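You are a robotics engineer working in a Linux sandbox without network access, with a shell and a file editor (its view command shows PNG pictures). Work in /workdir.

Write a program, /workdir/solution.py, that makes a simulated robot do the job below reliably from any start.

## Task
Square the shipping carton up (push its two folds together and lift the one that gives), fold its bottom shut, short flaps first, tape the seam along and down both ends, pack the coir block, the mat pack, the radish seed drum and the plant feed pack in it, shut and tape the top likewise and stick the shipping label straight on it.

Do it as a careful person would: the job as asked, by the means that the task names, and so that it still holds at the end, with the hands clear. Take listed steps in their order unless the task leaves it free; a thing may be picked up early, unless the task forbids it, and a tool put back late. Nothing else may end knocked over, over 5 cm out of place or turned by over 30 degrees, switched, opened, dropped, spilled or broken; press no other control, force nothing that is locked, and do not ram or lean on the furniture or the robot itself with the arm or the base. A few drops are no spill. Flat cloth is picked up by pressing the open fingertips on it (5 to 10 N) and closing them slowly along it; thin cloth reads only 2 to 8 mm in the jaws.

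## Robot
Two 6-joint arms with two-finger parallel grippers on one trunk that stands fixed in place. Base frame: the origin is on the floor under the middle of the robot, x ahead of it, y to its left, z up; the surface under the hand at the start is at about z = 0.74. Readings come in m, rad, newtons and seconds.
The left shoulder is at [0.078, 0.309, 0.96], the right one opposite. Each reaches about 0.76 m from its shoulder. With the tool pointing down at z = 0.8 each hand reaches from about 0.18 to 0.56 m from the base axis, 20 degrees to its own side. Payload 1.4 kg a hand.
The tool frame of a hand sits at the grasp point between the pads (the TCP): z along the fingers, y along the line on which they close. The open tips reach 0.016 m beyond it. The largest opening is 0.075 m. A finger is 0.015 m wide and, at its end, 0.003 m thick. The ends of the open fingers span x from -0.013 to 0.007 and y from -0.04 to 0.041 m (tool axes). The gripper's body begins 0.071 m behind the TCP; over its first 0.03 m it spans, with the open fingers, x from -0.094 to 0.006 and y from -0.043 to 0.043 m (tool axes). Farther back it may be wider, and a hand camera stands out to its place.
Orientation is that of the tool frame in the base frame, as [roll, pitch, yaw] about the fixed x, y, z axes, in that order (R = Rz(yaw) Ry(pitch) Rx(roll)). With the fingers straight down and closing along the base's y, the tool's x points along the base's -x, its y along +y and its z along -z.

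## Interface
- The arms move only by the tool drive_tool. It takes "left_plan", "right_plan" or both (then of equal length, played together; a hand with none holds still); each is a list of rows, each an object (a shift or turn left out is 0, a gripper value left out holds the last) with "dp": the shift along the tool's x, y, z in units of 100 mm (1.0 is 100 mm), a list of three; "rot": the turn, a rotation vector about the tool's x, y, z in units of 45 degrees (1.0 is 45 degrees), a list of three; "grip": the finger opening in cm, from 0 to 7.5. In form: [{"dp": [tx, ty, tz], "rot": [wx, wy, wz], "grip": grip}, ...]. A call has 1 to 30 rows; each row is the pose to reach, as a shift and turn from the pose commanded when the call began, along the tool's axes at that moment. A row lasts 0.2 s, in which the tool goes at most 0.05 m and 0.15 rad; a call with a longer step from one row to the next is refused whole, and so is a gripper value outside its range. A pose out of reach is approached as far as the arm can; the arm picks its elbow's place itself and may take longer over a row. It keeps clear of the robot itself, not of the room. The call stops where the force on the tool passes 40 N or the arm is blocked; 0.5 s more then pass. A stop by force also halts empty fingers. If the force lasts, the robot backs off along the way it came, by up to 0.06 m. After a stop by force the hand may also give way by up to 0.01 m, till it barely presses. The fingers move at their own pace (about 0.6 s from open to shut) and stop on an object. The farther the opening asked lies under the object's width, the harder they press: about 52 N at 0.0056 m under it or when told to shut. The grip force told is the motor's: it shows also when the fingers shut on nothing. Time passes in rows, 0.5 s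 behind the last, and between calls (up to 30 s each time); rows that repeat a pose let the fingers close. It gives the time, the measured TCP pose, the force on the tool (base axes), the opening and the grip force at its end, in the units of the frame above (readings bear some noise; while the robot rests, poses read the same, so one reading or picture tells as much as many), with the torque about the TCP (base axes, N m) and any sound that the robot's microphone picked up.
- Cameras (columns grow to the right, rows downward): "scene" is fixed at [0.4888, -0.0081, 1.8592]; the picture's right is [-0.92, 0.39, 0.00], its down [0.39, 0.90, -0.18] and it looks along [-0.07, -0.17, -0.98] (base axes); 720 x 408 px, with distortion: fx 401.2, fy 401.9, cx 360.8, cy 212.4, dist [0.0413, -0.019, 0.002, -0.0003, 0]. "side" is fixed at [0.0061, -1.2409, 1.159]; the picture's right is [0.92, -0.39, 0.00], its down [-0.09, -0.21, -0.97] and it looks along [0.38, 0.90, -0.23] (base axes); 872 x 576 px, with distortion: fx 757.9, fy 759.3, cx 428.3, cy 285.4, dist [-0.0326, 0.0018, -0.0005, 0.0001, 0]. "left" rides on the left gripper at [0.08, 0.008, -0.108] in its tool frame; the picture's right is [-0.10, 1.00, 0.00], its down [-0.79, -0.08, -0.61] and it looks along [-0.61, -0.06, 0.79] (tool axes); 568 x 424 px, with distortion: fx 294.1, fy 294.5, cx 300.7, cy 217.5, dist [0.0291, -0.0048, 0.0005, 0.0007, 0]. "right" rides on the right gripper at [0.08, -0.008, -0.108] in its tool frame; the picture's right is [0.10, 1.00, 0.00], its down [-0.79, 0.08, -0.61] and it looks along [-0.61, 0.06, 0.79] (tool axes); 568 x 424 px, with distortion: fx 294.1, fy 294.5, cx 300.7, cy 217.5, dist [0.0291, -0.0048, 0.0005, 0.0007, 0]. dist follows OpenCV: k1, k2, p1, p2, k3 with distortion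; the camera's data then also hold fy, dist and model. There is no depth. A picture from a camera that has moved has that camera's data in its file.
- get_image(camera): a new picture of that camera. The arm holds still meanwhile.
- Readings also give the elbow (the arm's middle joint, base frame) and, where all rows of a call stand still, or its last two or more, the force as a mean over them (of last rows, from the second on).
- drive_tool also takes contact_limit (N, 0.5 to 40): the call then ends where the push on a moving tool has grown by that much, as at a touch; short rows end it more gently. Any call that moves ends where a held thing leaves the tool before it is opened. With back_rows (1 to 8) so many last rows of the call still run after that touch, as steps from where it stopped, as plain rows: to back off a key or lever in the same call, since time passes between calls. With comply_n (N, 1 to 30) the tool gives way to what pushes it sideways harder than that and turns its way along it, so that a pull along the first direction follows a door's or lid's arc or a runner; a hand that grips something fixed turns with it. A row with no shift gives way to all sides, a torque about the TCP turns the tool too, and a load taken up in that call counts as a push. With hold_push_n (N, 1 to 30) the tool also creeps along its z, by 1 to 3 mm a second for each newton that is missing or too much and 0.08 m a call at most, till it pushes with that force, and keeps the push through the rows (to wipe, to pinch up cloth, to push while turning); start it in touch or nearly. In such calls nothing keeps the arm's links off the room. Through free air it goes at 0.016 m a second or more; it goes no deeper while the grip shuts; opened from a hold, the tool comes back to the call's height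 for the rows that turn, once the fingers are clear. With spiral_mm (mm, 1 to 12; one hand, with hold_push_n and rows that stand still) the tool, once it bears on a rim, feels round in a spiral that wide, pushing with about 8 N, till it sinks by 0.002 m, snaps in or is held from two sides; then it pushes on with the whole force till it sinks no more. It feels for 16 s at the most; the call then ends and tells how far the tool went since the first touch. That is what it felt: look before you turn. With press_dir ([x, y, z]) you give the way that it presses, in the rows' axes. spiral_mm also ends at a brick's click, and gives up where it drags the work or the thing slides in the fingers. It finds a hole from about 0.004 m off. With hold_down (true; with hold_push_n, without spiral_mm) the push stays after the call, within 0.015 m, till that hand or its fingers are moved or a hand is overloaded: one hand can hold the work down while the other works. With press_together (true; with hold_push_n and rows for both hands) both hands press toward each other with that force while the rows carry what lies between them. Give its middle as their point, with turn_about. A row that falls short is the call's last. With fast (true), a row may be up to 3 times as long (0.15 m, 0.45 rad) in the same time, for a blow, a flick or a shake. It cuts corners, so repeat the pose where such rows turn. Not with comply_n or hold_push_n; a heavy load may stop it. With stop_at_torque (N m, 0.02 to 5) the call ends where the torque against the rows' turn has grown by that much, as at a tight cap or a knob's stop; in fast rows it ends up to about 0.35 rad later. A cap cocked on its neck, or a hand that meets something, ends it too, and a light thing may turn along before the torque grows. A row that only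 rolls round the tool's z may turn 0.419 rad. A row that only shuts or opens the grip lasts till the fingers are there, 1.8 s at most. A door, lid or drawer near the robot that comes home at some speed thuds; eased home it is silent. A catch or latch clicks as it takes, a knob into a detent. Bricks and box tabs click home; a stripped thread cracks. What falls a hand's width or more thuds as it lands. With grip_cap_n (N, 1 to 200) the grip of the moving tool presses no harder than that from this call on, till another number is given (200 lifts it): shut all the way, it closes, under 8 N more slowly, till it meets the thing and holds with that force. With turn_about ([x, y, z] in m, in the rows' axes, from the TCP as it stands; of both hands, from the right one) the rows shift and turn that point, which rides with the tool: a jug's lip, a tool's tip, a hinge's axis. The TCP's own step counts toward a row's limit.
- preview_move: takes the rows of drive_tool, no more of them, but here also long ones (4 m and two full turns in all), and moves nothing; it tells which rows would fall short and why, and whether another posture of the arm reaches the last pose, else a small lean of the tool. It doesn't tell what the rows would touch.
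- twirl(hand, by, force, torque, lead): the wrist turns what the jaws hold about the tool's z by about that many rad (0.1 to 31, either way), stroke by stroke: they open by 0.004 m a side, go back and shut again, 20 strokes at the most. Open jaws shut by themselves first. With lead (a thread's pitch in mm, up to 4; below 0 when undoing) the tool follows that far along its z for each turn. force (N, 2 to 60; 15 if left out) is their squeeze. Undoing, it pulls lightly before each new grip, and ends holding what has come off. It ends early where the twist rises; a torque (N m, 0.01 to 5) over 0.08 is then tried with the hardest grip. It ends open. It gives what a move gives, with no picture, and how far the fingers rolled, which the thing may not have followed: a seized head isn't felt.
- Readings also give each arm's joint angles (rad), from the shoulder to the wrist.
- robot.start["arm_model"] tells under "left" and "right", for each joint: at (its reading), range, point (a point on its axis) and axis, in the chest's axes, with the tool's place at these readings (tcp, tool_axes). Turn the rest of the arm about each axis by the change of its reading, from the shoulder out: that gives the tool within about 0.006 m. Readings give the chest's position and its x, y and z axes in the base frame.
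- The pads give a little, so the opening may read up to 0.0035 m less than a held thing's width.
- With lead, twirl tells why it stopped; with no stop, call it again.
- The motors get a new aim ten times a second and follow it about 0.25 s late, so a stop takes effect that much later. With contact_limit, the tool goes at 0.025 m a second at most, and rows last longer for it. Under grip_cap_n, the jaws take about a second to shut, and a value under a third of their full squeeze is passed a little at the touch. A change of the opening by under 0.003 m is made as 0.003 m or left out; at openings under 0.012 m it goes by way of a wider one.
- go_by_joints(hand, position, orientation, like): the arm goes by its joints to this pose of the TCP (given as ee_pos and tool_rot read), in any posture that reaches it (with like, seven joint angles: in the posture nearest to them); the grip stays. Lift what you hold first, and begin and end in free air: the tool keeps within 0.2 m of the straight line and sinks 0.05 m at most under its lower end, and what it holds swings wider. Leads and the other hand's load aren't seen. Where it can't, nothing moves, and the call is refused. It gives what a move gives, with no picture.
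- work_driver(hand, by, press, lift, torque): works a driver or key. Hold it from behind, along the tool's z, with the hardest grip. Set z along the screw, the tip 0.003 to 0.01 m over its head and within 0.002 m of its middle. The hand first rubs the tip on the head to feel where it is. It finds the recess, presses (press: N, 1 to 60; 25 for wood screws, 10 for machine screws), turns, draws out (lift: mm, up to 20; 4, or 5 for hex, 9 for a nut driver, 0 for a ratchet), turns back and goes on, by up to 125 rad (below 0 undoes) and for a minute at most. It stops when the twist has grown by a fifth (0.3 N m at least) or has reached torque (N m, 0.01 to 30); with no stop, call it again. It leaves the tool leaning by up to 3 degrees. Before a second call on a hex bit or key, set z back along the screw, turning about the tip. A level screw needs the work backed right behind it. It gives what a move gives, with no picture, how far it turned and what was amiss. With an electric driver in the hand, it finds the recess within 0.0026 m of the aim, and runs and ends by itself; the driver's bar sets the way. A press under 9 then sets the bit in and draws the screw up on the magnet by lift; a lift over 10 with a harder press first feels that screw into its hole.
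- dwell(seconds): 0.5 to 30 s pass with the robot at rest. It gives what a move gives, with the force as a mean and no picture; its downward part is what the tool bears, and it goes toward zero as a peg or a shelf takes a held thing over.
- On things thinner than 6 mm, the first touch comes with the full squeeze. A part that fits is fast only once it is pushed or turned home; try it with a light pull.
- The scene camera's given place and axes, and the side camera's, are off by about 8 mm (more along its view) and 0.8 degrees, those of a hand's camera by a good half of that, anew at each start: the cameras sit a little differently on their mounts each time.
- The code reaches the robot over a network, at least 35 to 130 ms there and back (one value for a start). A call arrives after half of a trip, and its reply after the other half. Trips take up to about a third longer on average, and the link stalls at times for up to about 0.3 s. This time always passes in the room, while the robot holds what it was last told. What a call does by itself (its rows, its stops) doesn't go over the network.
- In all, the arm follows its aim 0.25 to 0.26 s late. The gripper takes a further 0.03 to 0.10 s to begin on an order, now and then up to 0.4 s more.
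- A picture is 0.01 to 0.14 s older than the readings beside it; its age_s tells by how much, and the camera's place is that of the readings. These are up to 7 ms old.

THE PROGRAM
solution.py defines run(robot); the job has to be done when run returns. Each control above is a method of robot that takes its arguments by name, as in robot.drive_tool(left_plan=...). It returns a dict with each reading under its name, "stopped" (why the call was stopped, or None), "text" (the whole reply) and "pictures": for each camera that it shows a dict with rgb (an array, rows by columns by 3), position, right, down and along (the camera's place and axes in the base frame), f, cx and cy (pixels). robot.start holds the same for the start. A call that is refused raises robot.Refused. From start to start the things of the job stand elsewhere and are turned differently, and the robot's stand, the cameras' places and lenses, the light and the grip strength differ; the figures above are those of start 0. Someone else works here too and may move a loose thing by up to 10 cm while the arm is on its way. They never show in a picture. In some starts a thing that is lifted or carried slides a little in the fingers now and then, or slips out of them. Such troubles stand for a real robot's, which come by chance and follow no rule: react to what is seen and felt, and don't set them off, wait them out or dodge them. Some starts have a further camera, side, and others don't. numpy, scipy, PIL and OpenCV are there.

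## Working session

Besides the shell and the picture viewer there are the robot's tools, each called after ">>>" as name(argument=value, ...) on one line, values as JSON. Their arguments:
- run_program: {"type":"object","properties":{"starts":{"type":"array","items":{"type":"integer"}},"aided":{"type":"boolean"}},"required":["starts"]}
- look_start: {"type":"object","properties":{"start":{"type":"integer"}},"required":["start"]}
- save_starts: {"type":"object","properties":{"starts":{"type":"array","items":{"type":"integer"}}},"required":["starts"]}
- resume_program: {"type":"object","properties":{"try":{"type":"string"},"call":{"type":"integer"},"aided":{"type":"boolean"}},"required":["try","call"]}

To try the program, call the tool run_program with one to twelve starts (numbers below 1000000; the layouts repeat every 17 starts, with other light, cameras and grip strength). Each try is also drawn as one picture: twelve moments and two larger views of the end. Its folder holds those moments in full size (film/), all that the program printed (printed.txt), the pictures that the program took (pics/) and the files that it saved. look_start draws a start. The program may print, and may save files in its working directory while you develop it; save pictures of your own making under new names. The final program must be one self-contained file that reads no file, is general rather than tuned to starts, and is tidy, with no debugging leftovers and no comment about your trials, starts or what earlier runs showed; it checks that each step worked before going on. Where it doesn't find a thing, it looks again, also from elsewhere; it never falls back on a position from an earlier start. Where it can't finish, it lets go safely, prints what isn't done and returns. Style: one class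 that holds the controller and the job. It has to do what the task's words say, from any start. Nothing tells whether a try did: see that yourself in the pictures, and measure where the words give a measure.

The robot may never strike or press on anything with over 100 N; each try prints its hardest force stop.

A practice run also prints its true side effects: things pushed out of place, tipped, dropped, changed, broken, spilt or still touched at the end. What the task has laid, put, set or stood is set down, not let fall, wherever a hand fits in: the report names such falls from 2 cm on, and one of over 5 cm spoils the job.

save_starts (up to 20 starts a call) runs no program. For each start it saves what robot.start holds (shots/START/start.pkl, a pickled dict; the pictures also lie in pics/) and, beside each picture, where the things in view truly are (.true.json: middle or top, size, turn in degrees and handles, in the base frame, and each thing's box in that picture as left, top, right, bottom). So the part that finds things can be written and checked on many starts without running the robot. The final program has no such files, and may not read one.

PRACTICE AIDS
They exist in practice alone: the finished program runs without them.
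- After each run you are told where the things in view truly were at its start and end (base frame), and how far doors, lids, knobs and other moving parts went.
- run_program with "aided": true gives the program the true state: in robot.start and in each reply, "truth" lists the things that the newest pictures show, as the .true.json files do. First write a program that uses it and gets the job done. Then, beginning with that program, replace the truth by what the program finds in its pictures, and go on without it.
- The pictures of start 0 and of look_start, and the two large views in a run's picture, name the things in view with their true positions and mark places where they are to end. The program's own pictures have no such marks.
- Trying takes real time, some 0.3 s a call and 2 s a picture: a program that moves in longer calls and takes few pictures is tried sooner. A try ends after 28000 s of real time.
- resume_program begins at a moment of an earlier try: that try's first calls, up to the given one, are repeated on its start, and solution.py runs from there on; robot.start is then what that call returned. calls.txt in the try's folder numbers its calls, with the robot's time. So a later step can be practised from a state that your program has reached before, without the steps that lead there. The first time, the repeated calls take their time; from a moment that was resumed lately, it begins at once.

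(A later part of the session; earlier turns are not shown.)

```bash
cd /workdir && cat > c.py <<'E'
from off import *
L=[load(f) for f in views('019_start5')[3:]]; s=L[-1][0]; V=[v for _,v in L if v.camera=='scene' or v.q[2]>1.4]
s.calibrate(V,1e-5); c=s.things['carton']; boxes=placed(carton_plates(c).values(),c.p,c.R); out=[]
for f in views('020_start5')[4:]:
    s0,v=load(f); s.locate(v); h=v.camera
    im=np.clip(tints(v.rgb)@np.float32((0,1,-1)),-.05,.65); p,R=v.p,v.R; x=np.zeros(6)
    def put(x): v.p=p+x[:3]; v.R=spin(x[3:])@R
    for reach in (40,25,12,8,5,3,3):
        put(x); w,l,n=outline(v,boxes,0.005); P=spots(boxes,w,l); px=project(v,P); o,f=find_steps(v,im,px,n,reach); g=f>.2; F=px+o[:,None]*n
        def m(x): put(x); return ((project(v,P)-F)*n).sum(1)[g]
        x=improve(m,x,np.r_[[.01]*3,[.01]*3],reach/4,.3)
    T,RT=true_forward(v.q,h,s.arms[h].error); e=x[:3]+np.cross(x[3:],T-p); qt=inverse(T+e,spin(x[3:])@RT,h)[0]
    i=lambda a:' '.join('%4d'%round(k) for k in a)
    print(h[0],i(v.q[:5]*100),'|',i(e*1000),'|',i(x[3:]*1000),'|',i((qt-v.q)[1:4]*1000),'|',i((T+e-forward(v.q,h)[0])*1000))
E
python3 c.py
```

```text
l   31   51  189   49   80 |    1    2    2 |   -4    2    5 |   86 -129  173 |    8    5  -10
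l   30   65  160   65   80 |    2    2    0 |   -3    2    3 |  101 -158  186 |    8    5  -12
l   30   75  141   75   80 |   -2    2    0 |   -3    1    1 |   97 -155  184 |    4    4  -12
l   30   83  125   82   80 |   -5    2   -1 |   -4    1    0 |   93 -147  179 |    1    4  -13
l   30   89  111   89   80 |   -8    1   -2 |   -5    4    0 |   92 -144  177 |   -2    4  -14
l   30   97   97   97   80 |  -12    2   -2 |   -6    2    0 |   74 -113  159 |   -7    4  -14
l   30  104   81  104   80 |  -17    2   -2 |   -5    2    1 |   54  -76  138 |  -11    3  -14
l   30  112   66  112   80 |  -21    0   -1 |   -3    0    0 |   28  -29  113 |  -15    2  -14
l   60   46  190   36  157 |    0    2   -2 |   -8    4    2 |   78  -91  126 |    4   15  -18
l   60   60  161   50  157 |    1    2    1 |   -5    2    4 |   80 -113  145 |    4   15  -16
l   60   70  141   60  157 |    1    3    0 |   -5    3    5 |   89 -132  157 |    4   15  -17
l   60   77  126   67  157 |    0    2    0 |   -3    1    2 |   94 -145  164 |    3   15  -17
l   60   84  111   75  157 |   -4    1    1 |   -2    2    0 |   92 -145  168 |   -1   13  -17
l   60   92   96   82  157 |   -8    1    0 |    0    2   -1 |   86 -136  165 |   -6   13  -18
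l   60  100   80   90  157 |  -13    1   -1 |    1    3   -3 |   82 -129  165 |  -10   12  -18
l   60  107   66   97  157 |  -18    0   -1 |    2    3   -5 |   71 -111  158 |  -15   12  -19
l   61   51  190   70  100 |   -1    0    1 |   -2   -5   -4 |   73 -102  159 |    4   12   -5
l   61   65  160   85  100 |    0    1    1 |  -11  -14   -3 |   73 -110  155 |    5   13   -6
l   61   74  141   95  100 |    1    3    1 |  -12  -14    0 |   78 -119  159 |    6   14   -6
l   61   81  127  101  100 |   -2    3    1 |  -13  -13    0 |   74 -115  156 |    3   14   -6
l   60   89  113  109  100 |   -5    4    1 |  -12  -12    0 |   69 -109  154 |    0   14   -6
l   60   97   95  117  100 |   -9    3    1 |  -12  -10   -1 |   59  -93  145 |   -5   14   -6
l   60  104   81  125  100 |  -13    3    1 |  -13   -8   -2 |   52  -79  139 |   -8   14   -6
l   60  112   65  131  100 |  -17    3    1 |  -12   -7   -3 |   30  -36  116 |  -13   13   -7
l  100   35  190   70  190 |   -1    2    0 |   -8    2   -3 |   47  -39   84 |    9   24  -10
l  100   57  161   85  190 |    1    1    2 |  -10   -3   -3 |   47  -55   97 |   10   23   -7
l  100   71  141   95  190 |    1    0    2 |  -11   -3   -2 |   53  -71  108 |   10   23   -6
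l  100   82  125  103  190 |    1    0    2 |  -11   -5   -2 |   57  -80  113 |   10   23   -5
l  100   90  110  110  190 |    2   -2    3 |   -9   -2   -2 |   75 -120  139 |   11   21   -5
l  100   97   95  118  190 |    2   -1    3 |   -9   -2   -1 |   85 -140  149 |   11   22   -5
l  100  105   80  125  190 |   -1   -1    2 |   -9   -2   -2 |   97 -163  163 |    8   22   -6
l  100  113   63  131  190 |   -9    2    2 |  -10    0   -4 |   58  -89  131 |    0   24   -7
r    0   50  191   60  119 |    1    0   -2 |    2    0    0 |  -51   82 -102 |   -1   -1    4
r    0   65  161   76  119 |    0    0   -3 |    3    0   -1 |  -59   99 -113 |   -2   -2    4
r    0   75  140   86  119 |   -1    0   -4 |    3    0   -1 |  -67  121 -126 |   -3   -2    3
r    0   82  126   93  119 |   -2    2    2 |    2    0   -1 |  -85  129 -118 |   -4    1    9
r    0   90  111  100  119 |   -3    2    2 |    2    0   -2 |  -97  152 -130 |   -4    0    9
r    0   98   95  108  119 |   -2    2    2 |    2   -1   -4 | -106  172 -143 |   -3    0   10
r    0  105   80  116  120 |    1    3    1 |    3   -3   -1 | -107  182 -153 |   -1    1    9
r    0  112   65  123  120 |    4    3    1 |    2   -2   -4 | -109  190 -160 |    3    1    9
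r   70   45  192   69  170 |   -1   -1    0 |    0    2    1 |  -38   68  -87 |   -4    6    0
r   70   61  161   86  171 |   -2   -2   -1 |    2   -3    1 |  -49   94 -107 |   -4    5   -1
r   70   75  141   95  171 |   -2   -2   -1 |    3   -3    1 |  -55  110 -117 |   -5    5   -2
r   71   82  126  103  171 |   -3   -3   -1 |    4   -4    4 |  -66  130 -128 |   -5    5   -2
r   71   90  111  110  171 |   -3   -3   -1 |    6   -2    8 |  -75  148 -138 |   -5    4   -1
r   71   97   96  118  171 |   -2   -3   -2 |    4    0    8 |  -79  162 -145 |   -5    4   -2
r   71  105   80  126  171 |   -2   -2   -3 |    3    1   10 |  -88  185 -158 |   -4    5   -3
r   71  112   66  131  171 |   -1   -1   -4 |    4    2   12 |  -96  208 -174 |   -3    7   -4
```

```bash
cd /workdir && python3 - <<'E'
s=open('src/00_geometry.py').read()
a=s.index('def true_forward'); b=s.index('def link_balls')
s=s[:a]+'''def reading_shift(q, hand, error):
    """The part of the readings' error that is a plain shift; it fades as the arm stretches."""
    out = error[6] * np.cos(q[..., 0]) - SIDE[hand] * error[7] * np.sin(q[..., 0])
    kept = np.clip(0.028 * (q[..., 2] - 0.38 - 7 * out + error[12]) / (np.abs(out) + 1e-6), 0, 1)
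    return error[6:9] * (1 - (1 - kept[..., None]) * (X + Y))


def true_forward(q, hand, error):
    """Tool pose of an arm whose readings are off by error: joint zeros (6), shift (3), turn (3) and its fading."""
    p, R = forward(q + error[:6], hand)
    tilt, foot = spin(error[9:12]), arm_foot(hand)
    return foot + reading_shift(q, hand, error) + (p - foot) @ tilt.T, tilt @ R


def true_inverse(p, R, hand, error):
    tilt, foot, shift = spin(error[9:12]), arm_foot(hand), error[6:9]
    for _ in range(6):
        q, room = inverse(foot + (p - foot - shift) @ tilt, tilt.T @ R, hand)
        q, before = q - error[:6], shift
        shift = reading_shift(q, hand, error)
        if np.abs(shift - before).max() < 2e-4:
            break
    return q, np.minimum(room, np.minimum(q - Q_LOW, Q_HIGH - q).min(-1))


'''+s[b:]
open('src/00_geometry.py','w').write(s)
s=open('src/30_control.py').read()
s=s.replace('error=np.zeros(12)','error=np.zeros(13)')
a=s.index("        parts = []\n        for (origin, R)"); b=s.index("            parts.append(np.concatenate([centres")
s=s[:a]+'''        parts = []
        q = inverse(*true_forward(arm.q if q is None else q, hand, arm.error), hand)[0]
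        for (origin, R), part in zip(links(q, hand), local):
            centres = origin[..., None, :] + part[:, :3] @ np.swapaxes(R, -1, -2)
'''+s[b:]
open('src/30_control.py','w').write(s)
s=open('src/40_look.py').read()
s=s.replace('''        arm_spread = np.r_[[2 * DEG] * 6, [0.015] * 3, [0.6 * DEG] * 3]
''','''        arm_spread = np.r_[vec(1, 1, 1, 4, 2, 2) * DEG, [0.005] * 3, [0.6 * DEG] * 3, 0.08]
        usual = vec(0, 0.5, 1.8, 0.84, 1.57, 0)
''').replace('''            self.arms["left"].error, self.arms["right"].error = x[:12], x[12:24]
            self.mounts = dict(zip(self.mounts, x[24:42].reshape(3, 6)))
            self.table_z = table_z + x[44]
            self.things["carton"] = changed(carton, p=carton.p + x[42:45], R=spin(x[45] * Z) @ carton.R)
''','''            for hand, error in zip(SIDE, x[:26].reshape(2, 13).copy()):
                error[6:9] += forward(usual, hand)[0] - true_forward(usual, hand, error * (np.arange(13) // 3 != 2))[0]
                self.arms[hand].error = error
            self.mounts = dict(zip(self.mounts, x[26:44].reshape(3, 6)))
            self.table_z = table_z + x[46]
            self.things["carton"] = changed(carton, p=carton.p + x[44:47], R=spin(x[47] * Z) @ carton.R)
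''').replace('''        x = np.r_[self.arms["left"].error, self.arms["right"].error, *self.mounts.values(), np.zeros(4)]
''','''        x = np.zeros(len(spread))
''')
open('src/40_look.py','w').write(s)
s=open('off.py').read()
s=s.replace("vars(s).update(st); return s,v","vars(s).update(st)\n    for a in s.arms.values(): a.error=np.r_[a.error,0][:13]\n    return s,v")
open('off.py','w').write(s)
E
cat > c.py <<'E'
from off import *
L=[load(f) for f in views('019_start5')[3:]]; s=L[-1][0]; V=[v for _,v in L]; c0=s.things['carton']
print(s.calibrate(V,1e-5)); E={h:s.arms[h].error for h in SIDE}
for h in SIDE: e=E[h]; print(h,e[:6]/DEG,e[6:9]*1000,e[9:12]/DEG,e[12])
Q={h:np.array([v.q for v in V if v.camera==h]) for h in SIDE}
for k,n,loose in ((1,3,1e-5),(2,3,1e-5),(3,3,1e-5),(1,4,1e-5),(2,4,1e-5),(1,3,.03)):
    s.things['carton']=c0; s.table_z=.744; print(n,s.calibrate(V[:1]+V[k::n],loose),[np.round(np.percentile(1000*norm(true_forward(Q[h],h,E[h])[0]-true_forward(Q[h],h,s.arms[h].error)[0]),(50,100)),1) for h in SIDE],s.things['carton'].p-c0.p)
E
python3 c.py
```

```text
0.8111043132456409
left [ 0.643 -0.317  0.796  5.654  1.131  0.382] [27.96   0.366 -4.416] [ 0.395 -0.048 -0.226] 0.046852046595764
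right [-0.111  0.839  0.098 -3.798 -1.111  0.198] [-15.992  -2.463  -2.004] [-0.551 -1.436 -0.039] 0.0
3 0.8627925746569814 [array([2.2, 7.2]), array([1.8, 2.5])] [ 0. -0. -0.]
3 0.8607191624943105 [array([2. , 4.3]), array([1.2, 2.2])] [-0.  0.  0.]
3 0.853258523953388 [array([2.1, 4.5]), array([2.4, 4. ])] [ 0.  0. -0.]
4 0.8011161846778285 [array([5.1, 8.8]), array([2.7, 3.2])] [ 0. -0.  0.]
4 0.9563218390804598 [array([1.8, 4.9]), array([2.3, 3.8])] [0. 0. 0.]
3 0.8527037933817595 [array([2.2, 3.3]), array([2.8, 3.5])] [ 0.001  0.003 -0.   ]
```

```bash
cd /workdir && cat old/e4.py old/e5.py old/gun.py; python3 - <<'E'
from off import *
for n in range(17):
    T=truth(n); o=[]
    for k,nm in (('C','shipping carton'),('co','coir block'),('ma','mat pack'),('dr','radish seed drum'),('fe','plant feed pack'),('F','label feeder'),('G','green tape gun'),('L','leaflet')):
        if nm in T:
            t=T[nm]; p=vec(*t['centre'])+(.075*rot(Z,t['yaw'])[:,0] if k=='C' else 0); o.append(f"{k}{p[0]*100:.0f},{p[1]*100:.0f}"+(f"/{t['yaw']:.0f}" if k in 'CFGL' else ''))
    print(n,*o)
E
```

```text
def job(c):
    b=c.T['shipping carton']; O=A(*b['centre'][:2],b['foot_top_z'][0]); B=Rz((b['yaw']+90)*D); u=B@-Y; v=B@X
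    P=lambda a,b,z:O+a*u+b*v+z*Z
    RL=B@Rx(-30*D)@DOWN; RR=B@Rx(-3*D)@DOWN
    tip=lambda p,R:p-R@[0,0,0.016]
    for h in SG: c.a[h].at=A(0,0,0.012)
    c.go(left=(tip(P(-0.135,0,0.04),RL),RL,0),right=(tip(P(0.285,0,0.04),RR),RR,0),joint=True)
    c.go(left=(tip(P(-0.135,0,-0.014),RL),RL),right=(tip(P(0.285,0,-0.012),RR),RR),v=0.04)
    for h in SG:
        p,R=c.true(h); dz=O[2]-(p+R@[0,0,0.016])[2]; c.a[h].cal[8]+=dz; log(h,'dz',dz)
    L=tip(P(-0.105,0,0),RL)
    c.go(left=(tip(P(-0.135,0,0),RL),RL),right=(tip(P(0.285,0,0),RR),RR),v=0.04)
    c.go(left=(L-0.003*Z,RL),right=(tip(P(0.258,0,-0.001),RR),RR),v=0.03)
    for F in (8,16,24):
        c.go(left=(L,RL,0,F*u-3*Z),right=(tip(P(0.258,0,0),RR),RR,0,-F*u),v=0.04)
        c.go(right=(tip(P(0.256,0,0.025),RR),RR,0,-F*u),v=0.02)
        if c.T['left wall']['now']>5: break
    c.pic('left','right','side')
    for th in (20,30,45,60,75,90,105):
        t=th*D; f=P(0.108+0.15*np.cos(t),0,0.15*np.sin(t)); R=B@Rx(-3*D)@Ry(-min(th,70)*0.45*D)@DOWN
        d=unit(P(-0.105,0,0)-f); k=max(3,F*8/th)
        c.go(right=(f-0.006*R[:,2],R,0,d*k),left=(L,RL,0,k*u-3*Z),v=0.04)
        if th in(45,90,105): c.pic('side')
    c.rel('right',0.16*u,v=0.05); c.pic('side'); c.dwell(3); c.box(); c.dwell(5); c.box()
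def job(c):
    tip=lambda p,R:p-R@[0,0,0.016]
    def fr():
        b=c.T['shipping carton']; O=A(*b['centre'][:2],0.744); B=Rz((b['yaw']+90)*D); u=B@-Y; v=B@X
        return B,u,v,lambda a,b,z:O+a*u+b*v+z*Z
    c.pic('scene'); B,u,v,P=fr()
    def arc(th,ft,fr):
        t=th*D; e=np.cos(t)*u+np.sin(t)*Z; n=-np.sin(t)*u+np.cos(t)*Z
        R=B@Rx(10*D)@Ry(-30*D)@DOWN
        return (tip(P(0.105,0,0.003)+0.142*e-0.004*n,R),R,0,ft*n-fr*e)
    RL=B@Rx(-38*D)@DOWN
    c.go(left=(tip(P(-0.108,0,0.002),RL),RL,0,3*u-2*Z))
    c.go(right=[arc(105,4,2),arc(113,3,3)],v=0.04)
    c.rel('left',-0.07*u+0.06*Z,v=0.05)
    RL=B@Rx(-20*D)@DOWN
    c.go(left=(P(-0.28,-0.05,0.17),RL))
    B,u,v,P=fr()
    for th in (130,145,160): c.go(right=arc(th,4,2),v=0.04)
    c.pic('side')
    for th in (145,130,115,100): c.go(right=arc(th,0,0),v=0.04)
    c.rel('right',0.04*u+0.02*Z,v=0.04); c.rel('right',0.04*u,v=0.04)
    c.dwell(5); c.pic('side'); c.box()
GX=0.035; GT=Ry(-10*D)@DOWN@Rz(np.pi)
def gunpose(r,e,psi):
    x=-np.cos(psi*D)*Z+np.sin(psi*D)*e; y=np.cos(psi*D)*e+np.sin(psi*D)*Z; G=np.column_stack([x,y,np.cross(x,y)])
    return r-G@[0.228-GX,-0.034,0],G@GT
def takegun(c):
    h='right'; a=c.a[h]
    def hp(gx):
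        g=c.T['green tape gun']; G=Rz(g['yaw']*D); return np.array(g['handles'][0])+G@[gx,0,0],G
    p,G=hp(0.015)
    c.go(right=(p+0.08*Z,G@DOWN,0.06),joint=True); c.go(right=(p,G@DOWN),v=0.08); c.grip(h,0)
    a.load=(3.5,A(-0.095,0.02,0)); c.rel(h,0.03*Z)
    o=p+G@[0.08,0,0]; T=Rz(55*D)
    c.go(right=(o+T@(p-o)+0.03*Z,T@G@DOWN)); c.rel(h,-0.03*Z,v=0.04); a.load=(0,0*X); c.grip(h,0); c.grip(h,0.06); c.rel(h,0.08*Z); c.pic('scene')
    p,G=hp(GX) if type(c.r).__name__!="Fake" else (o+T@(p-o),T@G)
    c.go(right=(p+0.08*Z,G@GT),joint=True); c.go(right=(p,G@GT),v=0.08); c.grip(h,0); c.pic('right'); log(c.T['green tape gun'])
    a.load=(3.5,A(0.075,-0.02,0)); a.at=GT.T@[0.228-GX,-0.034,0]; c.rel(h,0.1*Z); log(c.T['green tape gun'])
0 C42,-14/-89 co44,13 ma63,0 dr63,-27 fe45,-37 F56,14/-81 G51,-48/0
1 C50,0/-76 co70,12 ma53,29 dr75,-8 fe73,-17 F43,38/-76
2 C41,-3/-2 co61,21 ma28,18 dr49,-26 fe28,-24
3 C34,-18/-90 co51,8 ma37,16 dr58,-25 fe59,-15 F41,32/-101
4 co65,5 ma45,6 dr67,-22 fe35,-41
5 C40,-7/-92 co60,15 ma63,3 dr61,-32 fe61,-24 F44,31/-92 G45,-46/2
6 C50,-11/-81 co77,17 ma38,18 dr52,-32 fe72,-17
7 C36,-4/-75 co61,34 ma51,21 dr26,-30 fe51,-25 F36,34/-88
8 C34,19/-21 co43,53 ma40,38 dr36,-9 fe54,5
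9 C53,25/38 co59,51 ma36,36 dr52,-13 fe50,-1 F41,53/-81
10 C49,-1/-65 co48,42 ma27,23 dr66,11 fe70,-20 F29,40/-84 G56,-38/-4
11 C47,-26/-132 co47,5 ma65,2 dr59,-41 fe67,-48 G41,-64/14
12 C42,-8/-89 co48,16 ma62,0 dr51,-35 fe65,-28 F43,30/-89
13 C39,0/-65 co57,12 ma62,25 dr41,-24 fe56,-19
14 C44,-12/-87 co51,21 ma33,18 dr55,-32 fe27,-25 F43,37/-101
15 C49,-2/-71 co68,22 ma56,25 dr70,3 fe73,-5 F35,47/-105
16 C37,-2/-93 co60,20 ma32,25 dr56,10 fe51,-25 F51,33/-91
```

```bash
cd /workdir && python3 - <<'E'
s=open('src/00_geometry.py').read()
s=s.replace('TIP = vec(-0.002, 0, 0.016)','TIP, TIP_RADIUS = vec(-0.002, 0, 0.011), 0.005')
s=s.replace('''def arm_foot(hand):''','''def leaning(way, tilt, roll):
    """Tool axes with the fingers tilted from straight down toward a heading; roll is the heading of the gripper's back."""
    return rot(Z, way) @ rot(Y, -np.asarray(tilt)) @ rot(Z, roll - way) @ DOWN


def by_tip(point, R, grip=None, push=ZERO):
    return Way(point - R @ TIP, R, grip, push)


def arm_foot(hand):''')
open('src/00_geometry.py','w').write(s)
s=open('dev.py').read()
a=s.index('    def true_carton'); b=s.index('def run(')
s=s[:a]+'''    def true_carton(s):
        """least-squares carton pose from the parts that truth lists"""
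        T = {}
        for cam in ('side', 'scene'):
            try: s.look(cam) if cam == 'scene' else s.robot.get_image(camera=cam); T |= s.robot.now
            except s.robot.Refused: pass
        s.robot.now = T; s.box(); old = s.things['carton']; w = T.get('left wall') or T.get('right wall')
        c = changed(old, angle=w['now'] if w else 180 - T['back wall']['now'] if 'back wall' in T else old.angle, flaps=dict(old.flaps)); names = {w: w + ' wall' for w in WALLS} | {'front': 'shipping carton'}
        for w, (e, n) in product(WALLS, ((-1, 'bottom'), (1, 'top'))):
            names[w, e] = f'{w} {n} flap'
            if names[w, e] in T: c.flaps[w, e] = T[names[w, e]]['now']
        P = carton_plates(c); L = [(P[k].centre, T[n]['centre']) for k, n in names.items() if n in T]; f = T['shipping carton']
        L += [(P['front'].centre + vec(0, -.045, .0765), T['inside']['top'])] * ('inside' in T) + [(P['front'].centre + .03 * X, f['centre'] + .03 * rot(Z, f['yaw'])[:, 0])] * (len(L) < 4)
        a, b = map(np.array, zip(*L)); c.R = Rotation.align_vectors(b - b.mean(0), a - a.mean(0))[0].as_matrix(); c.p = b.mean(0) - c.R @ a.mean(0)
        log('   carton', c.p, 'yaw %.1f' % heading(c.R[:, 0]), 'up', c.R[2], 'moved', c.p - old.p, 'fit %d %.4f' % (len(L), np.abs(a @ c.R.T + c.p - b).max()))
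        return c
    def find_carton(s):
        if not s.robot.fake: s.things['carton'] = s.true_carton()
        return s.things['carton']
    def rate(s, hand, *a, **k):
        r = super().rate(hand, *a, **k); log(f'   rate {hand} #{r[0].index} cost {r[0].cost:.1f} gap {r[0].gap:.3f} room {r[0].room:.2f}'); return r
    def pair(s, a, b):
        r = Packer.pair(a, b); log(f'   pair cost {r.cost:.1f} gap {r.gap:.3f}', *[f'{x.gap:.3f}/{x.room:.2f}' for x in (r.left, r.right)]); return r
    def aided_start(s):
        s.truth(); s.stow('left', 'right'); V = [s.look('scene')]; s.truth(); s.things['carton'] = s.true_flat()
        for h in SIDE:
            for w in s.survey_poses(h, 12): s.travel(**{h: w}); V.append(s.look(h)); s.truth()
            s.stow(h)
        if not s.robot.fake: log('cal', s.calibrate(V, 1e-5)); del s._dbg
    def steps(s, *named):
        names = [n for n, f in named]
        for n, f in named[names.index(s.begin) + 1 if s.begin in names else 0:]: f(); s.mark(n)
'''+s[b:]
open('dev.py','w').write(s)
E
cat > src/60_carton.py <<'E'

    # ------------------------------------------------------------ squaring and turning the carton

    def square_up(self):
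        """Pushes the two folds together, lifts the one that gives, and bends the creases far enough to stay square."""
        carton = self.things["carton"]
        u, yaw = carton.R[:, 0], heading(carton.R[:, 0])
        fold = vec(*carton.p[:2], self.table_z + CARD) - (LENGTH + WIDTH * cos(carton.angle)) / 2 * u
        stop, pusher = leaning(yaw, 30, yaw + 90), leaning(yaw, 3, yaw + 90)

        def corner(angle):
            return fold + (LENGTH + WIDTH * cos(angle)) * u + WIDTH * sin(angle) * Z

        def tilted(tilt, ahead):
            return leaning(yaw, -tilt, yaw + 90) @ rot(Y, -ahead)

        def astride(angle, push, off=0.0):
            out = cos(angle / 2) * u + sin(angle / 2) * Z
            depth = (0.022 * cos(angle / 2) - CARD - 0.003) / sin(angle / 2)
            return by_tip(corner(angle) + (off - depth) * out, tilted(90 - angle / 2, 15), 0.04, push)

        self.travel(left=by_tip(fold - 0.025 * u + 0.05 * Z, stop, 0.0), right=by_tip(corner(0) + 0.025 * u + 0.05 * Z, pusher, 0.0))
        self.move(0.05, left=[by_tip(fold - d * u, stop, push=-2 * Z) for d in (0.025, 0.004)],
                  right=[by_tip(corner(0) + d * u, pusher, push=-Z) for d in (0.025, 0.004)])
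        force = 26
        self.move(0.04, left=by_tip(fold - 0.003 * u, stop, push=force * u - 3 * Z),
                  right=by_tip(corner(0) + 0.003 * u + 0.002 * Z, pusher, push=-force * u))
        self.move(0.02, right=by_tip(corner(10) + 0.003 * u, pusher, push=-force * u))
        angles = (20, 30, 45, 60, 75, 90)
        forces = [max(3.5, 190 / angle) for angle in angles]
        self.move(0.05, left=[by_tip(fold - 0.003 * u, leaning(yaw, 30 + angle / 8, yaw + 90), push=f * u - 3 * Z) for angle, f in zip(angles, forces)],
                  right=[by_tip(corner(angle) + 0.007 * u - 0.006 * Z, tilted(max(angle - 50, -3), min(angle / 3, 15)),
                                push=f * unit(fold - corner(angle))) for angle, f in zip(angles, forces)])
        self.move(0.04, right=[astride(92, -3 * u), astride(100, -2 * u - 8 * Z)], hold=2)
        self.pic('side')
        self.shift("left", 0.06 * Z - 0.13 * u)
        for angle in (115, 130, 140, 148):
            self.move(0.05, right=astride(angle, -u - 7 * Z))
        self.pic('side')
        self.move(0.06, right=[astride(angle, ZERO, off) for angle, off in ((130, 0), (110, 0.004), (95, 0.008), (85, 0.015), (80, 0.06))])
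        self.things["carton"] = changed(carton, angle=85, p=(fold + corner(85)) / 2)

    def tumble(self, turn, spot, yaw):
        """Lifts the carton between both hands by its short walls, turns it about the seam's line and sets it down."""
        carton = self.things["carton"]
        u, plates = carton.R[:, 0], carton_plates(carton)
        stages = []
        for part, lift in ((0, 0), (0.03, 0.03), (0.25, 0.025), (0.5, 0.025), (0.75, 0.025), (1, 0.025), (1, -0.003)):
            R = rot(Z, part * wrap(yaw - heading(u))) @ rot(u, part * turn) @ carton.R
            depth = -min(corners(box)[:, 2].min() for box in placed(plates.values(), ZERO, R))
            stages.append(changed(carton, R=R, part=part, p=vec(*carton.p[:2] + part * (spot - carton.p[:2]), self.table_z + depth + lift)))
        centres, frames, parts = (np.array([getattr(stage, key) for stage in stages]) for key in ("p", "R", "part"))
        solids = [solid(stage) for stage in stages]
        tips = {hand: centres + frames @ (plates[hand].centre + 0.006 * plates[hand].axes[:, 2]) for hand in SIDE}
        phase, first, last = (a[:, None] for a in grid(range(0, 360, 10), range(-48, 49, 8), range(-48, 49, 8)))
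        R = frames @ plates["left"].axes @ rot(Z, phase) @ DOWN @ rot(Y, first + parts * (last - first))
        drivers = self.rate("left", tips["left"] - R @ TIP, R, 0.06, (np.abs(last - first) / 40 + (first ** 2 + last ** 2) / 4000)[:, 0],
                            ignore=("carton", "arm"), extra=solids, ample=0.02)
        way, tilt, roll = (a[:, None] for a in grid(range(-60, 61, 15), range(35, 81, 15), range(0, 360, 30)))
        R = leaning(heading(-frames[:, :, 0]) + way, tilt, heading(frames[:, :, 0]) + roll)
        pivots = self.rate("right", tips["right"] - R @ TIP, R, 0.0, 1 + R[:, 0, :, 2] @ u,
                           ignore=("carton", "arm"), extra=solids, ample=0.02)
        best = self.pair(drivers, pivots)
        runs, grips = {"left": best.left.ways, "right": best.right.ways}, {"left": 0.06, "right": 0.0}

        def at(hand, k, squeeze=0.0, off=0.0):
            inward = SIDE[hand] * frames[k, :, 0]
            return Way(runs[hand][k].p - off * inward, runs[hand][k].R, grips[hand], squeeze * inward)

        self.travel(**{hand: at(hand, 0, off=0.03) for hand in SIDE})
        self.move(0.04, **{hand: [at(hand, 0), at(hand, 0, 6)] for hand in SIDE})
        self.pic('side')
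        self.move(0.07, **{hand: [at(hand, k, 6) for k in range(1, len(stages))] for hand in SIDE})
        self.pic('side')
        self.move(0.04, **{hand: [at(hand, -1), at(hand, -1, off=0.03)] for hand in SIDE})
        self.things["carton"] = stages[-1]
E
cat > j3.py <<'E'
def job(s):
    s.steps(('cal',s.aided_start),('sq',lambda:(s.square_up(),s.find_carton())),('t1',lambda:(s.tumble(-90,vec(.44,0),-55),s.find_carton())))
E
./mk 5 j3.py; grep -E 'rate|pair' /tmp/dry/log.txt
```

```text
dry ok 5 47 140.7 real 1 cpu 2
   rate left #5210 cost 3.5 gap 0.006 room 0.32
   rate right #121 cost 0.2 gap 0.029 room 0.34
   pair cost 3.8 gap 0.215 0.006/0.32 0.029/0.34
```

>>> run_program(starts=[5], aided=true)

```text
start 5: the program ran to its end; ended at 179 s after 105 calls; force stops 0; side effects: none; picture: runs/021_start5/film.png
truly, at the start (base frame, m): shipping carton middle [0.406, 0.003, 0.746], turned -92.0 degrees; coir block middle [0.597, 0.152, 0.76], turned 82.0 degrees; shipping carton inside top [0.361, 0.005, 0.822], turned -92.0 degrees; mat pack middle [0.628, 0.032, 0.758], turned -19.0 degrees; radish seed drum middle [0.606, -0.323, 0.766], turned 131.0 degrees; plant feed pack middle [0.614, -0.239, 0.765], turned -28.0 degrees; shipping label middle [0.417, 0.313, 0.819], turned -92.0 degrees; green tape gun middle [0.447, -0.461, 0.773], turned 2.0 degrees; shipping carton left bottom flap middle [0.322, 0.037, 0.752], turned to 0.0 degrees (shut 90.0, open 0.0); shipping carton front bottom flap middle [0.317, 0.007, 0.746], turned to 0.0 degrees (shut 90.0, open 0.0); shipping carton left wall middle [0.407, 0.033, 0.752], turned to 2.0 degrees (shut 90.0, open 0.0); label feeder middle [0.443, 0.312, 0.781], turned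 -92.0 degrees; shipping carton left top flap middle [0.492, 0.03, 0.752], turned to 0.0 degrees (shut 90.0, open 0.0); shipping carton back bottom flap middle [0.311, -0.143, 0.755], turned to 0.0 degrees (shut 90.0, open 0.0); shipping carton front top flap middle [0.494, 0.0, 0.746], turned to 0.0 degrees (shut 90.0, open 0.0); shipping carton back wall middle [0.4, -0.147, 0.755], turned to 178.0 degrees (shut 90.0, open 0.0)
truly, at the end (base frame, m): shipping carton middle [0.406, 0.185, 0.746], turned -92.0 degrees; coir block middle [0.597, 0.152, 0.76], turned 82.0 degrees; shipping carton inside top [0.362, 0.186, 0.823], turned -92.0 degrees; mat pack middle [0.628, 0.032, 0.758], turned -19.0 degrees; radish seed drum middle [0.606, -0.323, 0.766], turned 131.0 degrees; plant feed pack middle [0.614, -0.239, 0.765], turned -28.0 degrees; shipping label middle [0.413, 0.332, 0.824], turned -96.0 degrees; shipping carton front bottom flap middle [0.318, 0.188, 0.746], turned to 0.3 degrees (shut 90.0, open 0.0); shipping carton back wall middle [0.402, 0.036, 0.758], turned to 176.9 degrees (shut 90.0, open 0.0); shipping carton back bottom flap middle [0.313, 0.038, 0.758], turned to 0.3 degrees (shut 90.0, open 0.0); shipping carton left bottom flap middle [0.322, 0.218, 0.754], turned to -0.0 degrees (shut 90.0, open 0.0); shipping carton left wall middle [0.407, 0.215, 0.754], turned to 3.2 degrees (shut 90.0, open 0.0); shipping carton right bottom flap middle [0.316, 0.008, 0.75], turned to -0.2 degrees (shut 90.0, open 0.0); shipping carton right top flap middle [0.486, 0.003, 0.75], turned to -0.1 degrees (shut 90.0, open 0.0); shipping carton front top flap middle [0.495, 0.183, 0.746], turned to 0.0 degrees (shut 90.0, open 0.0); shipping carton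 back top flap middle [0.491, 0.033, 0.758], turned to 0.4 degrees (shut 90.0, open 0.0)
truly, parts that move: shipping carton left bottom flap turns from 90 (shut) to 0 (open) degrees: 0 at the start, 0 to 0 on the way, -0 at the end; shipping carton front bottom flap turns from 90 (shut) to 0 (open) degrees: 0 at the start, 0 to 0.3 on the way, 0.3 at the end; shipping carton left wall turns from 90 (shut) to 0 (open) degrees: 2 at the start, 2 to 71.6 on the way, 3.2 at the end; shipping carton left top flap turns from 90 (shut) to 0 (open) degrees: 0 at the start, 0 to 0.3 on the way, 0.3 at the end; shipping carton back bottom flap turns from 90 (shut) to 0 (open) degrees: 0 at the start, 0 to 0.3 on the way, 0.3 at the end; shipping carton front top flap turns from 90 (shut) to 0 (open) degrees: 0 at the start, 0 to 0.3 on the way, 0 at the end; shipping carton back wall turns from 90 (shut) to 0 (open) degrees: 178 at the start, 108.4 to 178 on the way, 176.9 at the end; shipping carton right bottom flap turns from 90 (shut) to 0 (open) degrees: -0 at the start, -0.2 to -0 on the way, -0.2 at the end
```

```bash
cd /workdir && cat > show <<'E'
#!/bin/bash
# show [from-mark] : log of the last run + montage of its side pictures
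d=$(./last $S); sed -n "/== ${1:-NONE}/,\$p" $d/log.txt | grep . || cat $d/log.txt
rm -f v/a.png; ./mont.py v/a.png ${C:-4} ${W:-380} $(ls $d/pics/*${CAM:-side}.png | grep -v /000_ | tail -${N:-8} | sed "s/$/:${CROP:-0,0,2000,2000}/")
E
chmod +x show; C=3 W=520 ./show cal
```

```text
== cal 78
 79 127s L 408,138,805 e-1,0,-2 r0 F-7,2,1 g0
      box b:0,.,0,0 t:0,.,0,0 w2 [0.406, 0.003, 0.746] y-92 t0
 80 131s R 394,-276,806 e-1,0,-3 r1 F-7,-2,0 g0
      box b:0,0,.,0 t:0,0,.,0 w2 [0.406, 0.003, 0.746] y-92 t0
 81 133s L 401,136,755 e-7,19,-2 r4 F-6,9,9 g0 R 392,-266,760 e-3,-10,1 r2 F-7,-3,2 g0
 82 136s L 405,106,756 e-3,-11,-1 r1 F-7,24,6 g0 R 393,-250,760 e-2,4,-1 r1 F-4,-26,-2 g0
      box b:0,0,0,0 t:0,0,.,. w2 [0.406, 0.002, 0.746] y-92 t0
 83 138s R 393,-246,789 e-2,6,4 r1 F-2,-26,0 g0
      box b:0,0,0,0 t:0,0,.,. w13 [0.406, 0.003, 0.746] y-92 t0
 84 143s L 405,119,753 e-3,1,-3 r0 F-1,2,7 g0 R 392,-116,891 e-5,-1,-9 r2 F1,-2,4 g0
      box b:0,0,0,0 t:0,0,.,. w71 [0.407, 0.007, 0.772] y-92 t13
 85 145s R 380,-87,862 e-19,-11,-33 r7 F-6,-4,0 g40
      box b:0,0,0,0 t:0,0,.,. w34 [0.402, 0.024, 0.81] y-95 t37
 87 148s L 405,220,830 e-8,-28,14 r6 F0,-11,-1 g0
      box b:0,0,.,0 t:0,0,.,. w34 [0.41, 0.068, 0.791] y-98 t26
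 88 149s R 382,-54,856 e-18,-13,-31 r7 F-7,-4,-2 g40
      box b:0,0,0,. t:0,0,0,. w34 [0.405, 0.126, 0.785] y-94 t22
 89 151s R 388,-27,841 e-13,-19,-28 r6 F-7,-8,0 g40
      box b:0,0,0,. t:0,0,0,. w35 [0.404, 0.155, 0.784] y-91 t22
 90 152s R 385,-7,823 e-16,-17,-29 r6 F-6,-7,0 g40
      box b:0,0,0,. t:0,0,0,. w31 [0.406, 0.159, 0.791] y-89 t26
 91 153s R 393,-2,815 e-9,-25,-22 r6 F-8,-11,1 g40
    ! the right wrist leant on something, up to 6 N : 
      box b:0,0,0,. t:0,0,0,. w37 [0.408, 0.16, 0.79] y-88 t25
 93 158s R 393,-169,927 e-2,0,-2 r1 F0,2,-4 g40
    ! the right wrist leant on something, up to 6 N : 
      box b:0,.,0,0 t:0,.,0,0 w21 [0.407, 0.188, 0.746] y-91 t0
   carton [0.406, 0.118, 0.775] yaw -91.2 up [0.001, -0.001, 1.0] moved [0.0, 0.122, -0.047] fit 10 0.0007
== sq 95
   rate left #624 cost 10.9 gap 0.000 room 0.06
   rate right #74 cost 16.9 gap -0.013 room 0.32
   pair cost 27.8 gap 0.134 0.000/0.06 -0.013/0.32
 96 162s L 416,242,803 e6,-16,10 r4 F0,-7,8 g60
      box b:0,.,0,0 t:0,.,0,0 w4 [0.406, 0.185, 0.746] y-92 t0
 97 166s R 393,-24,770 e-1,2,-2 r0 F-2,-2,5 g0
      box b:0,0,.,0 t:0,0,.,. w3 [0.406, 0.185, 0.746] y-92 t0
 98 168s L 406,201,793 e-4,-27,0 r5 F-8,3,2 g60 R 388,21,777 e-7,17,5 r3 F-2,-2,2 g0
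      box b:0,0,.,0 t:0,0,0,. w3 [0.406, 0.185, 0.746] y-92 t0
 100 172s L 400,144,901 e20,42,28 r44 F10,2,-1 g60 R 436,-48,892 e-56,54,19 r10 F-8,1,2 g0
      box b:0,.,0,. t:0,0,0,0 w3 [0.406, 0.185, 0.746] y-92 t0
 101 176s L 387,97,873 e7,-5,0 r2 F-1,2,4 g60 R 470,-85,874 e-23,17,2 r6 F1,0,2 g0
      box b:0,0,0,0 t:.,0,.,0 w3 [0.406, 0.185, 0.746] y-92 t0
 103 178s L 361,127,871 e-2,0,-2 r1 F5,-2,-5 g60 R 506,-125,875 e-3,2,2 r1 F-10,2,2 g0
      box b:0,0,0,0 t:.,0,0,. w3 [0.406, 0.185, 0.746] y-92 t0
   carton [0.404, 0.11, 0.752] yaw -91.7 up [-0.001, -0.002, 1.0] moved [-0.036, 0.11, -0.116] fit 11 0.0006
== t1 105
real 165 cpu 6
```

View /workdir/v/a.png

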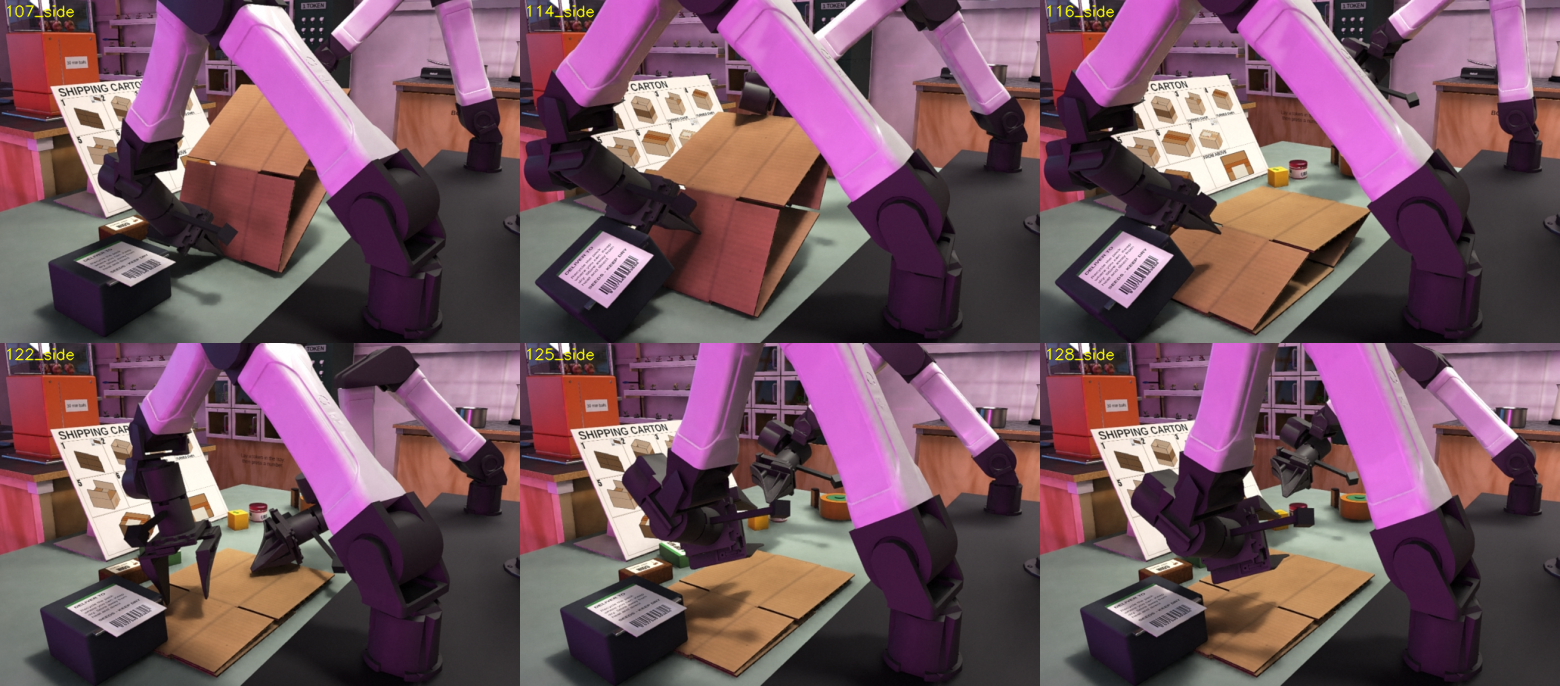

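```bash
cd /workdir && python3 - <<'E'
s=open('src/60_carton.py').read()
a=s.index('        stop, pusher ='); b=s.index('    def tumble')
s=s[:a]+'''
        def corner(angle):
            return fold + (LENGTH + WIDTH * cos(angle)) * u + WIDTH * sin(angle) * Z

        def stop(angle, push=ZERO, off=ZERO):
            return by_tip(fold - 0.003 * u + off, leaning(yaw, 30 + angle / 8, yaw + 90), 0.0, push)

        def astride(angle, push=ZERO, off=ZERO):
            """One finger lies on the back wall, the other pushes the corner."""
            tilt = np.interp(angle, (10, 45, 110, 150), (10, 25, 28, 15))
            R, drop = leaning(yaw, -tilt, yaw + 90) @ rot(Y, -min(angle / 3, 15)), 0.06 * sin(tilt)
            beyond = max(-drop * sin(tilt) / cos(tilt), (CARD - (drop - CARD) * cos(angle)) / sin(angle))
            point = corner(angle) + (beyond - 0.03 * cos(tilt)) * u + (CARD - drop / 2) * Z - TIP_RADIUS * R[:, 2]
            return by_tip(point + off, R, 0.06, push)

        self.travel(left=stop(2, off=0.05 * Z - 0.015 * u), right=astride(2, off=0.05 * Z + 0.015 * u))
        self.move(0.05, left=[stop(2, -Z, -0.015 * u), stop(2, 3 * u - 2 * Z)], right=[astride(2, off=0.015 * u), astride(2, -3 * u - Z)])
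        force = 26
        self.move(0.04, left=stop(2, force * u - 3 * Z), right=astride(2, -force * u))
        self.move(0.02, right=astride(11, -force * u))
        self.pic('side'); assert self.robot.fake or self.robot.T['left wall']['now']>5
        forces = {angle: max(4, 190 / angle) * unit(fold - corner(angle)) for angle in (20, 30, 45, 60, 75, 90, 100)}
        self.move(0.05, left=[stop(angle, -(f @ u) * u - 3 * Z) for angle, f in forces.items()],
                  right=[astride(angle, f - angle / 25 * Z) for angle, f in forces.items()])
        self.pic('side')
        self.shift("left", 0.17 * Z - 0.12 * u)
        for angle in (115, 130, 140, 148):
            self.move(0.05, right=astride(angle, -u - 5 * Z))
        self.pic('side')
        self.move(0.06, right=[astride(angle, off=off * (u + Z)) for angle, off in ((130, 0), (110, 0.003), (95, 0.006), (85, 0.012), (80, 0.04))])
        self.things["carton"] = changed(carton, angle=85, p=(fold + corner(85)) / 2)

'''+s[b:]
s=s.replace("        stages = []\n","        stages = []; assert carton.angle > 70\n")
open('src/60_carton.py','w').write(s)
E
./rs 021 cal; ./mk 5 st.py j3.py
```

```text
/workdir/runs/021_start5 call 78
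dry ok 5 17 50.9 real 1 cpu 1
```

>>> resume_program(try="runs/021_start5", call=78, aided=true)

```text
start 5: the program ran to its end; ended at 135 s after 8 calls; force stops 0; side effects: order is still touched; order right is still touched; picture: runs/022_start5/film.png
truly, at the start (base frame, m): shipping carton middle [0.406, 0.003, 0.746], turned -92.0 degrees; coir block middle [0.597, 0.152, 0.76], turned 82.0 degrees; shipping carton inside top [0.361, 0.005, 0.822], turned -92.0 degrees; mat pack middle [0.628, 0.032, 0.758], turned -19.0 degrees; radish seed drum middle [0.606, -0.323, 0.766], turned 131.0 degrees; plant feed pack middle [0.614, -0.239, 0.765], turned -28.0 degrees; shipping label middle [0.417, 0.313, 0.819], turned -92.0 degrees; green tape gun middle [0.447, -0.461, 0.773], turned 2.0 degrees; shipping carton left bottom flap middle [0.322, 0.037, 0.752], turned to 0.0 degrees (shut 90.0, open 0.0); shipping carton front bottom flap middle [0.317, 0.007, 0.746], turned to 0.0 degrees (shut 90.0, open 0.0); shipping carton left wall middle [0.407, 0.033, 0.752], turned to 2.0 degrees (shut 90.0, open 0.0); label feeder middle [0.443, 0.312, 0.781], turned -92.0 degrees; shipping carton left top flap middle [0.492, 0.03, 0.752], turned to 0.0 degrees (shut 90.0, open 0.0); shipping carton back bottom flap middle [0.311, -0.143, 0.755], turned to 0.0 degrees (shut 90.0, open 0.0); shipping carton front top flap middle [0.494, 0.0, 0.746], turned to 0.0 degrees (shut 90.0, open 0.0); shipping carton back wall middle [0.4, -0.147, 0.755], turned to 178.0 degrees (shut 90.0, open 0.0)
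truly, at the end (base frame, m): shipping carton middle [0.406, 0.008, 0.753], turned -91.0 degrees; coir block middle [0.597, 0.152, 0.76], turned 82.0 degrees; shipping carton inside top [0.361, 0.014, 0.829], turned -91.0 degrees; mat pack middle [0.628, 0.032, 0.758], turned -19.0 degrees; radish seed drum middle [0.606, -0.323, 0.766], turned 131.0 degrees; plant feed pack middle [0.614, -0.239, 0.765], turned -28.0 degrees; shipping label middle [0.417, 0.313, 0.819], turned -92.0 degrees; shipping carton right wall middle [0.402, -0.171, 0.767], turned to 2.0 degrees (shut 90.0, open 0.0); shipping carton back wall middle [0.403, -0.141, 0.772], turned to 178.0 degrees (shut 90.0, open 0.0); shipping carton left wall middle [0.407, 0.039, 0.758], turned to 2.0 degrees (shut 90.0, open 0.0); shipping carton right bottom flap middle [0.317, -0.169, 0.766], turned to -0.0 degrees (shut 90.0, open 0.0); shipping carton right top flap middle [0.487, -0.173, 0.768], turned to -0.0 degrees (shut 90.0, open 0.0); shipping carton back bottom flap middle [0.314, -0.138, 0.771], turned to 0.0 degrees (shut 90.0, open 0.0); shipping carton left bottom flap middle [0.322, 0.041, 0.757], turned to 0.0 degrees (shut 90.0, open 0.0); shipping carton left top flap middle [0.492, 0.037, 0.759], turned to 0.0 degrees (shut 90.0, open 0.0); shipping carton back top flap middle [0.492, -0.143, 0.773], turned to 0.0 degrees (shut 90.0, open 0.0)
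truly, parts that move: shipping carton left bottom flap turns from 90 (shut) to 0 (open) degrees: 0 at the start, 0 to 0 on the way, 0 at the end; shipping carton front bottom flap turns from 90 (shut) to 0 (open) degrees: 0 at the start, 0 to 0 on the way, 0 at the end; shipping carton left wall turns from 90 (shut) to 0 (open) degrees: 2 at the start, 2 to 2 on the way, 2 at the end; shipping carton left top flap turns from 90 (shut) to 0 (open) degrees: 0 at the start, 0 to 0 on the way, 0 at the end; shipping carton back bottom flap turns from 90 (shut) to 0 (open) degrees: 0 at the start, 0 to 0 on the way, 0 at the end; shipping carton front top flap turns from 90 (shut) to 0 (open) degrees: 0 at the start, 0 to 0 on the way, 0 at the end; shipping carton back wall turns from 90 (shut) to 0 (open) degrees: 178 at the start, 178 to 178 on the way, 178 at the end; shipping carton right bottom flap turns from 90 (shut) to 0 (open) degrees: -0 at the start, -0 to -0 on the way, -0 at the end
```

```bash
cd /workdir && ./show
```

```text
 79 124s L 408,131,805 e-1,-1,-2 r1 F-8,2,1 g0
      box b:0,.,0,0 t:0,.,0,0 w2 [0.406, 0.003, 0.746] y-92 t0
 80 128s R 394,-236,813 e-1,2,-3 r1 F-7,-2,1 g59
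      box b:0,0,.,0 t:0,0,.,0 w2 [0.406, 0.003, 0.746] y-92 t0
 81 130s L 405,118,755 e-3,2,-2 r1 F-7,7,6 g0 R 395,-219,765 e-1,4,-1 r1 F-6,-6,3 g59
      box b:0,0,.,0 t:0,0,.,0 w2 [0.406, 0.008, 0.746] y-92 t0
 82 133s L 405,111,756 e-3,-6,-1 r0 F-7,26,6 g0 R 396,-213,767 e0,10,0 r2 F-7,-25,4 g61
 83 135s R 397,-212,791 e1,9,1 r2 F7,-24,-2 g61
      box b:0,0,.,0 t:0,0,.,0 w2 [0.406, 0.008, 0.753] y-91 t4
EXC AssertionError() ['run:932', 'job:940', 'steps:922', '<lambda>:940', 'square_up:787']
real 16 cpu 1
```

View /workdir/v/a.png

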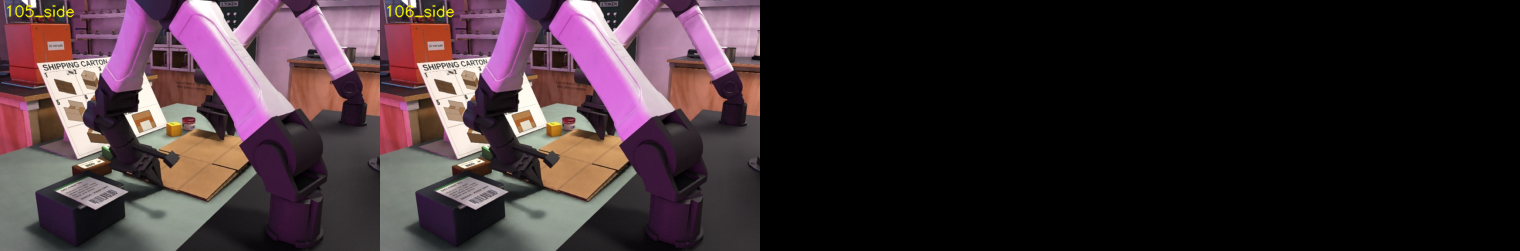

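```bash
cd /workdir && python3 - <<'E'
s=open('src/60_carton.py').read()
a=s.index('        self.travel(left=stop(2'); b=s.index("        self.pic('side')\n        self.shift(")
s=s[:a]+'''        def beside(angle, push=ZERO, off=ZERO):
            R = leaning(yaw, 3, yaw + 90) @ rot(Y, -min(angle / 3, 15))
            return by_tip(corner(angle) + (0.003 + angle / 15000) * u - 0.003 * Z + off, R, 0.0, push)

        def bend(hold, angles, down=0.0):
            forces = [max(4, 190 / angle) * unit(fold - corner(angle)) for angle in angles]
            self.move(0.05, left=[stop(angle, -(f @ u) * u - 3 * Z) for angle, f in zip(angles, forces)],
                      right=[hold(angle, f - down * angle / 100 * Z) for angle, f in zip(angles, forces)])

        self.travel(left=stop(2, off=0.05 * Z - 0.015 * u), right=beside(2, off=0.05 * Z + 0.015 * u))
        self.move(0.05, left=[stop(2, -Z, -0.015 * u), stop(2, 3 * u - 2 * Z)], right=[beside(1, -Z, 0.015 * u), beside(1, -3 * u - Z)])
        force = 26
        self.move(0.04, left=stop(2, force * u - 3 * Z), right=beside(2, -force * u))
        self.move(0.02, right=beside(11, -force * u))
        bend(beside, (20, 30, 45, 60, 75, 85))
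        self.move(0.1, left=stop(2, -2 * Z), right=[beside(angle, off=off * u) for angle, off in ((75, 0), (60, 0), (45, 0), (30, 0.005), (25, 0.03))])
        self.move(0.1, right=[beside(25, off=0.03 * u + 0.06 * Z), astride(40, off=0.03 * (u + Z))], hold=2)
        self.pic('side')
        self.move(0.06, right=[astride(28, off=0.018 * u), astride(20, off=0.01 * u)])
        bend(astride, (30, 45, 60, 75, 90, 100), 4)
'''+s[b:]
s=s.replace("forces = [max(4, 190 / angle) *","forces = [max(4, 0 if down else 190 / angle) *")
open('src/60_carton.py','w').write(s)
E
./mk 5 st.py j3.py
```

```text
dry ok 5 21 62.7 real 1 cpu 1
```

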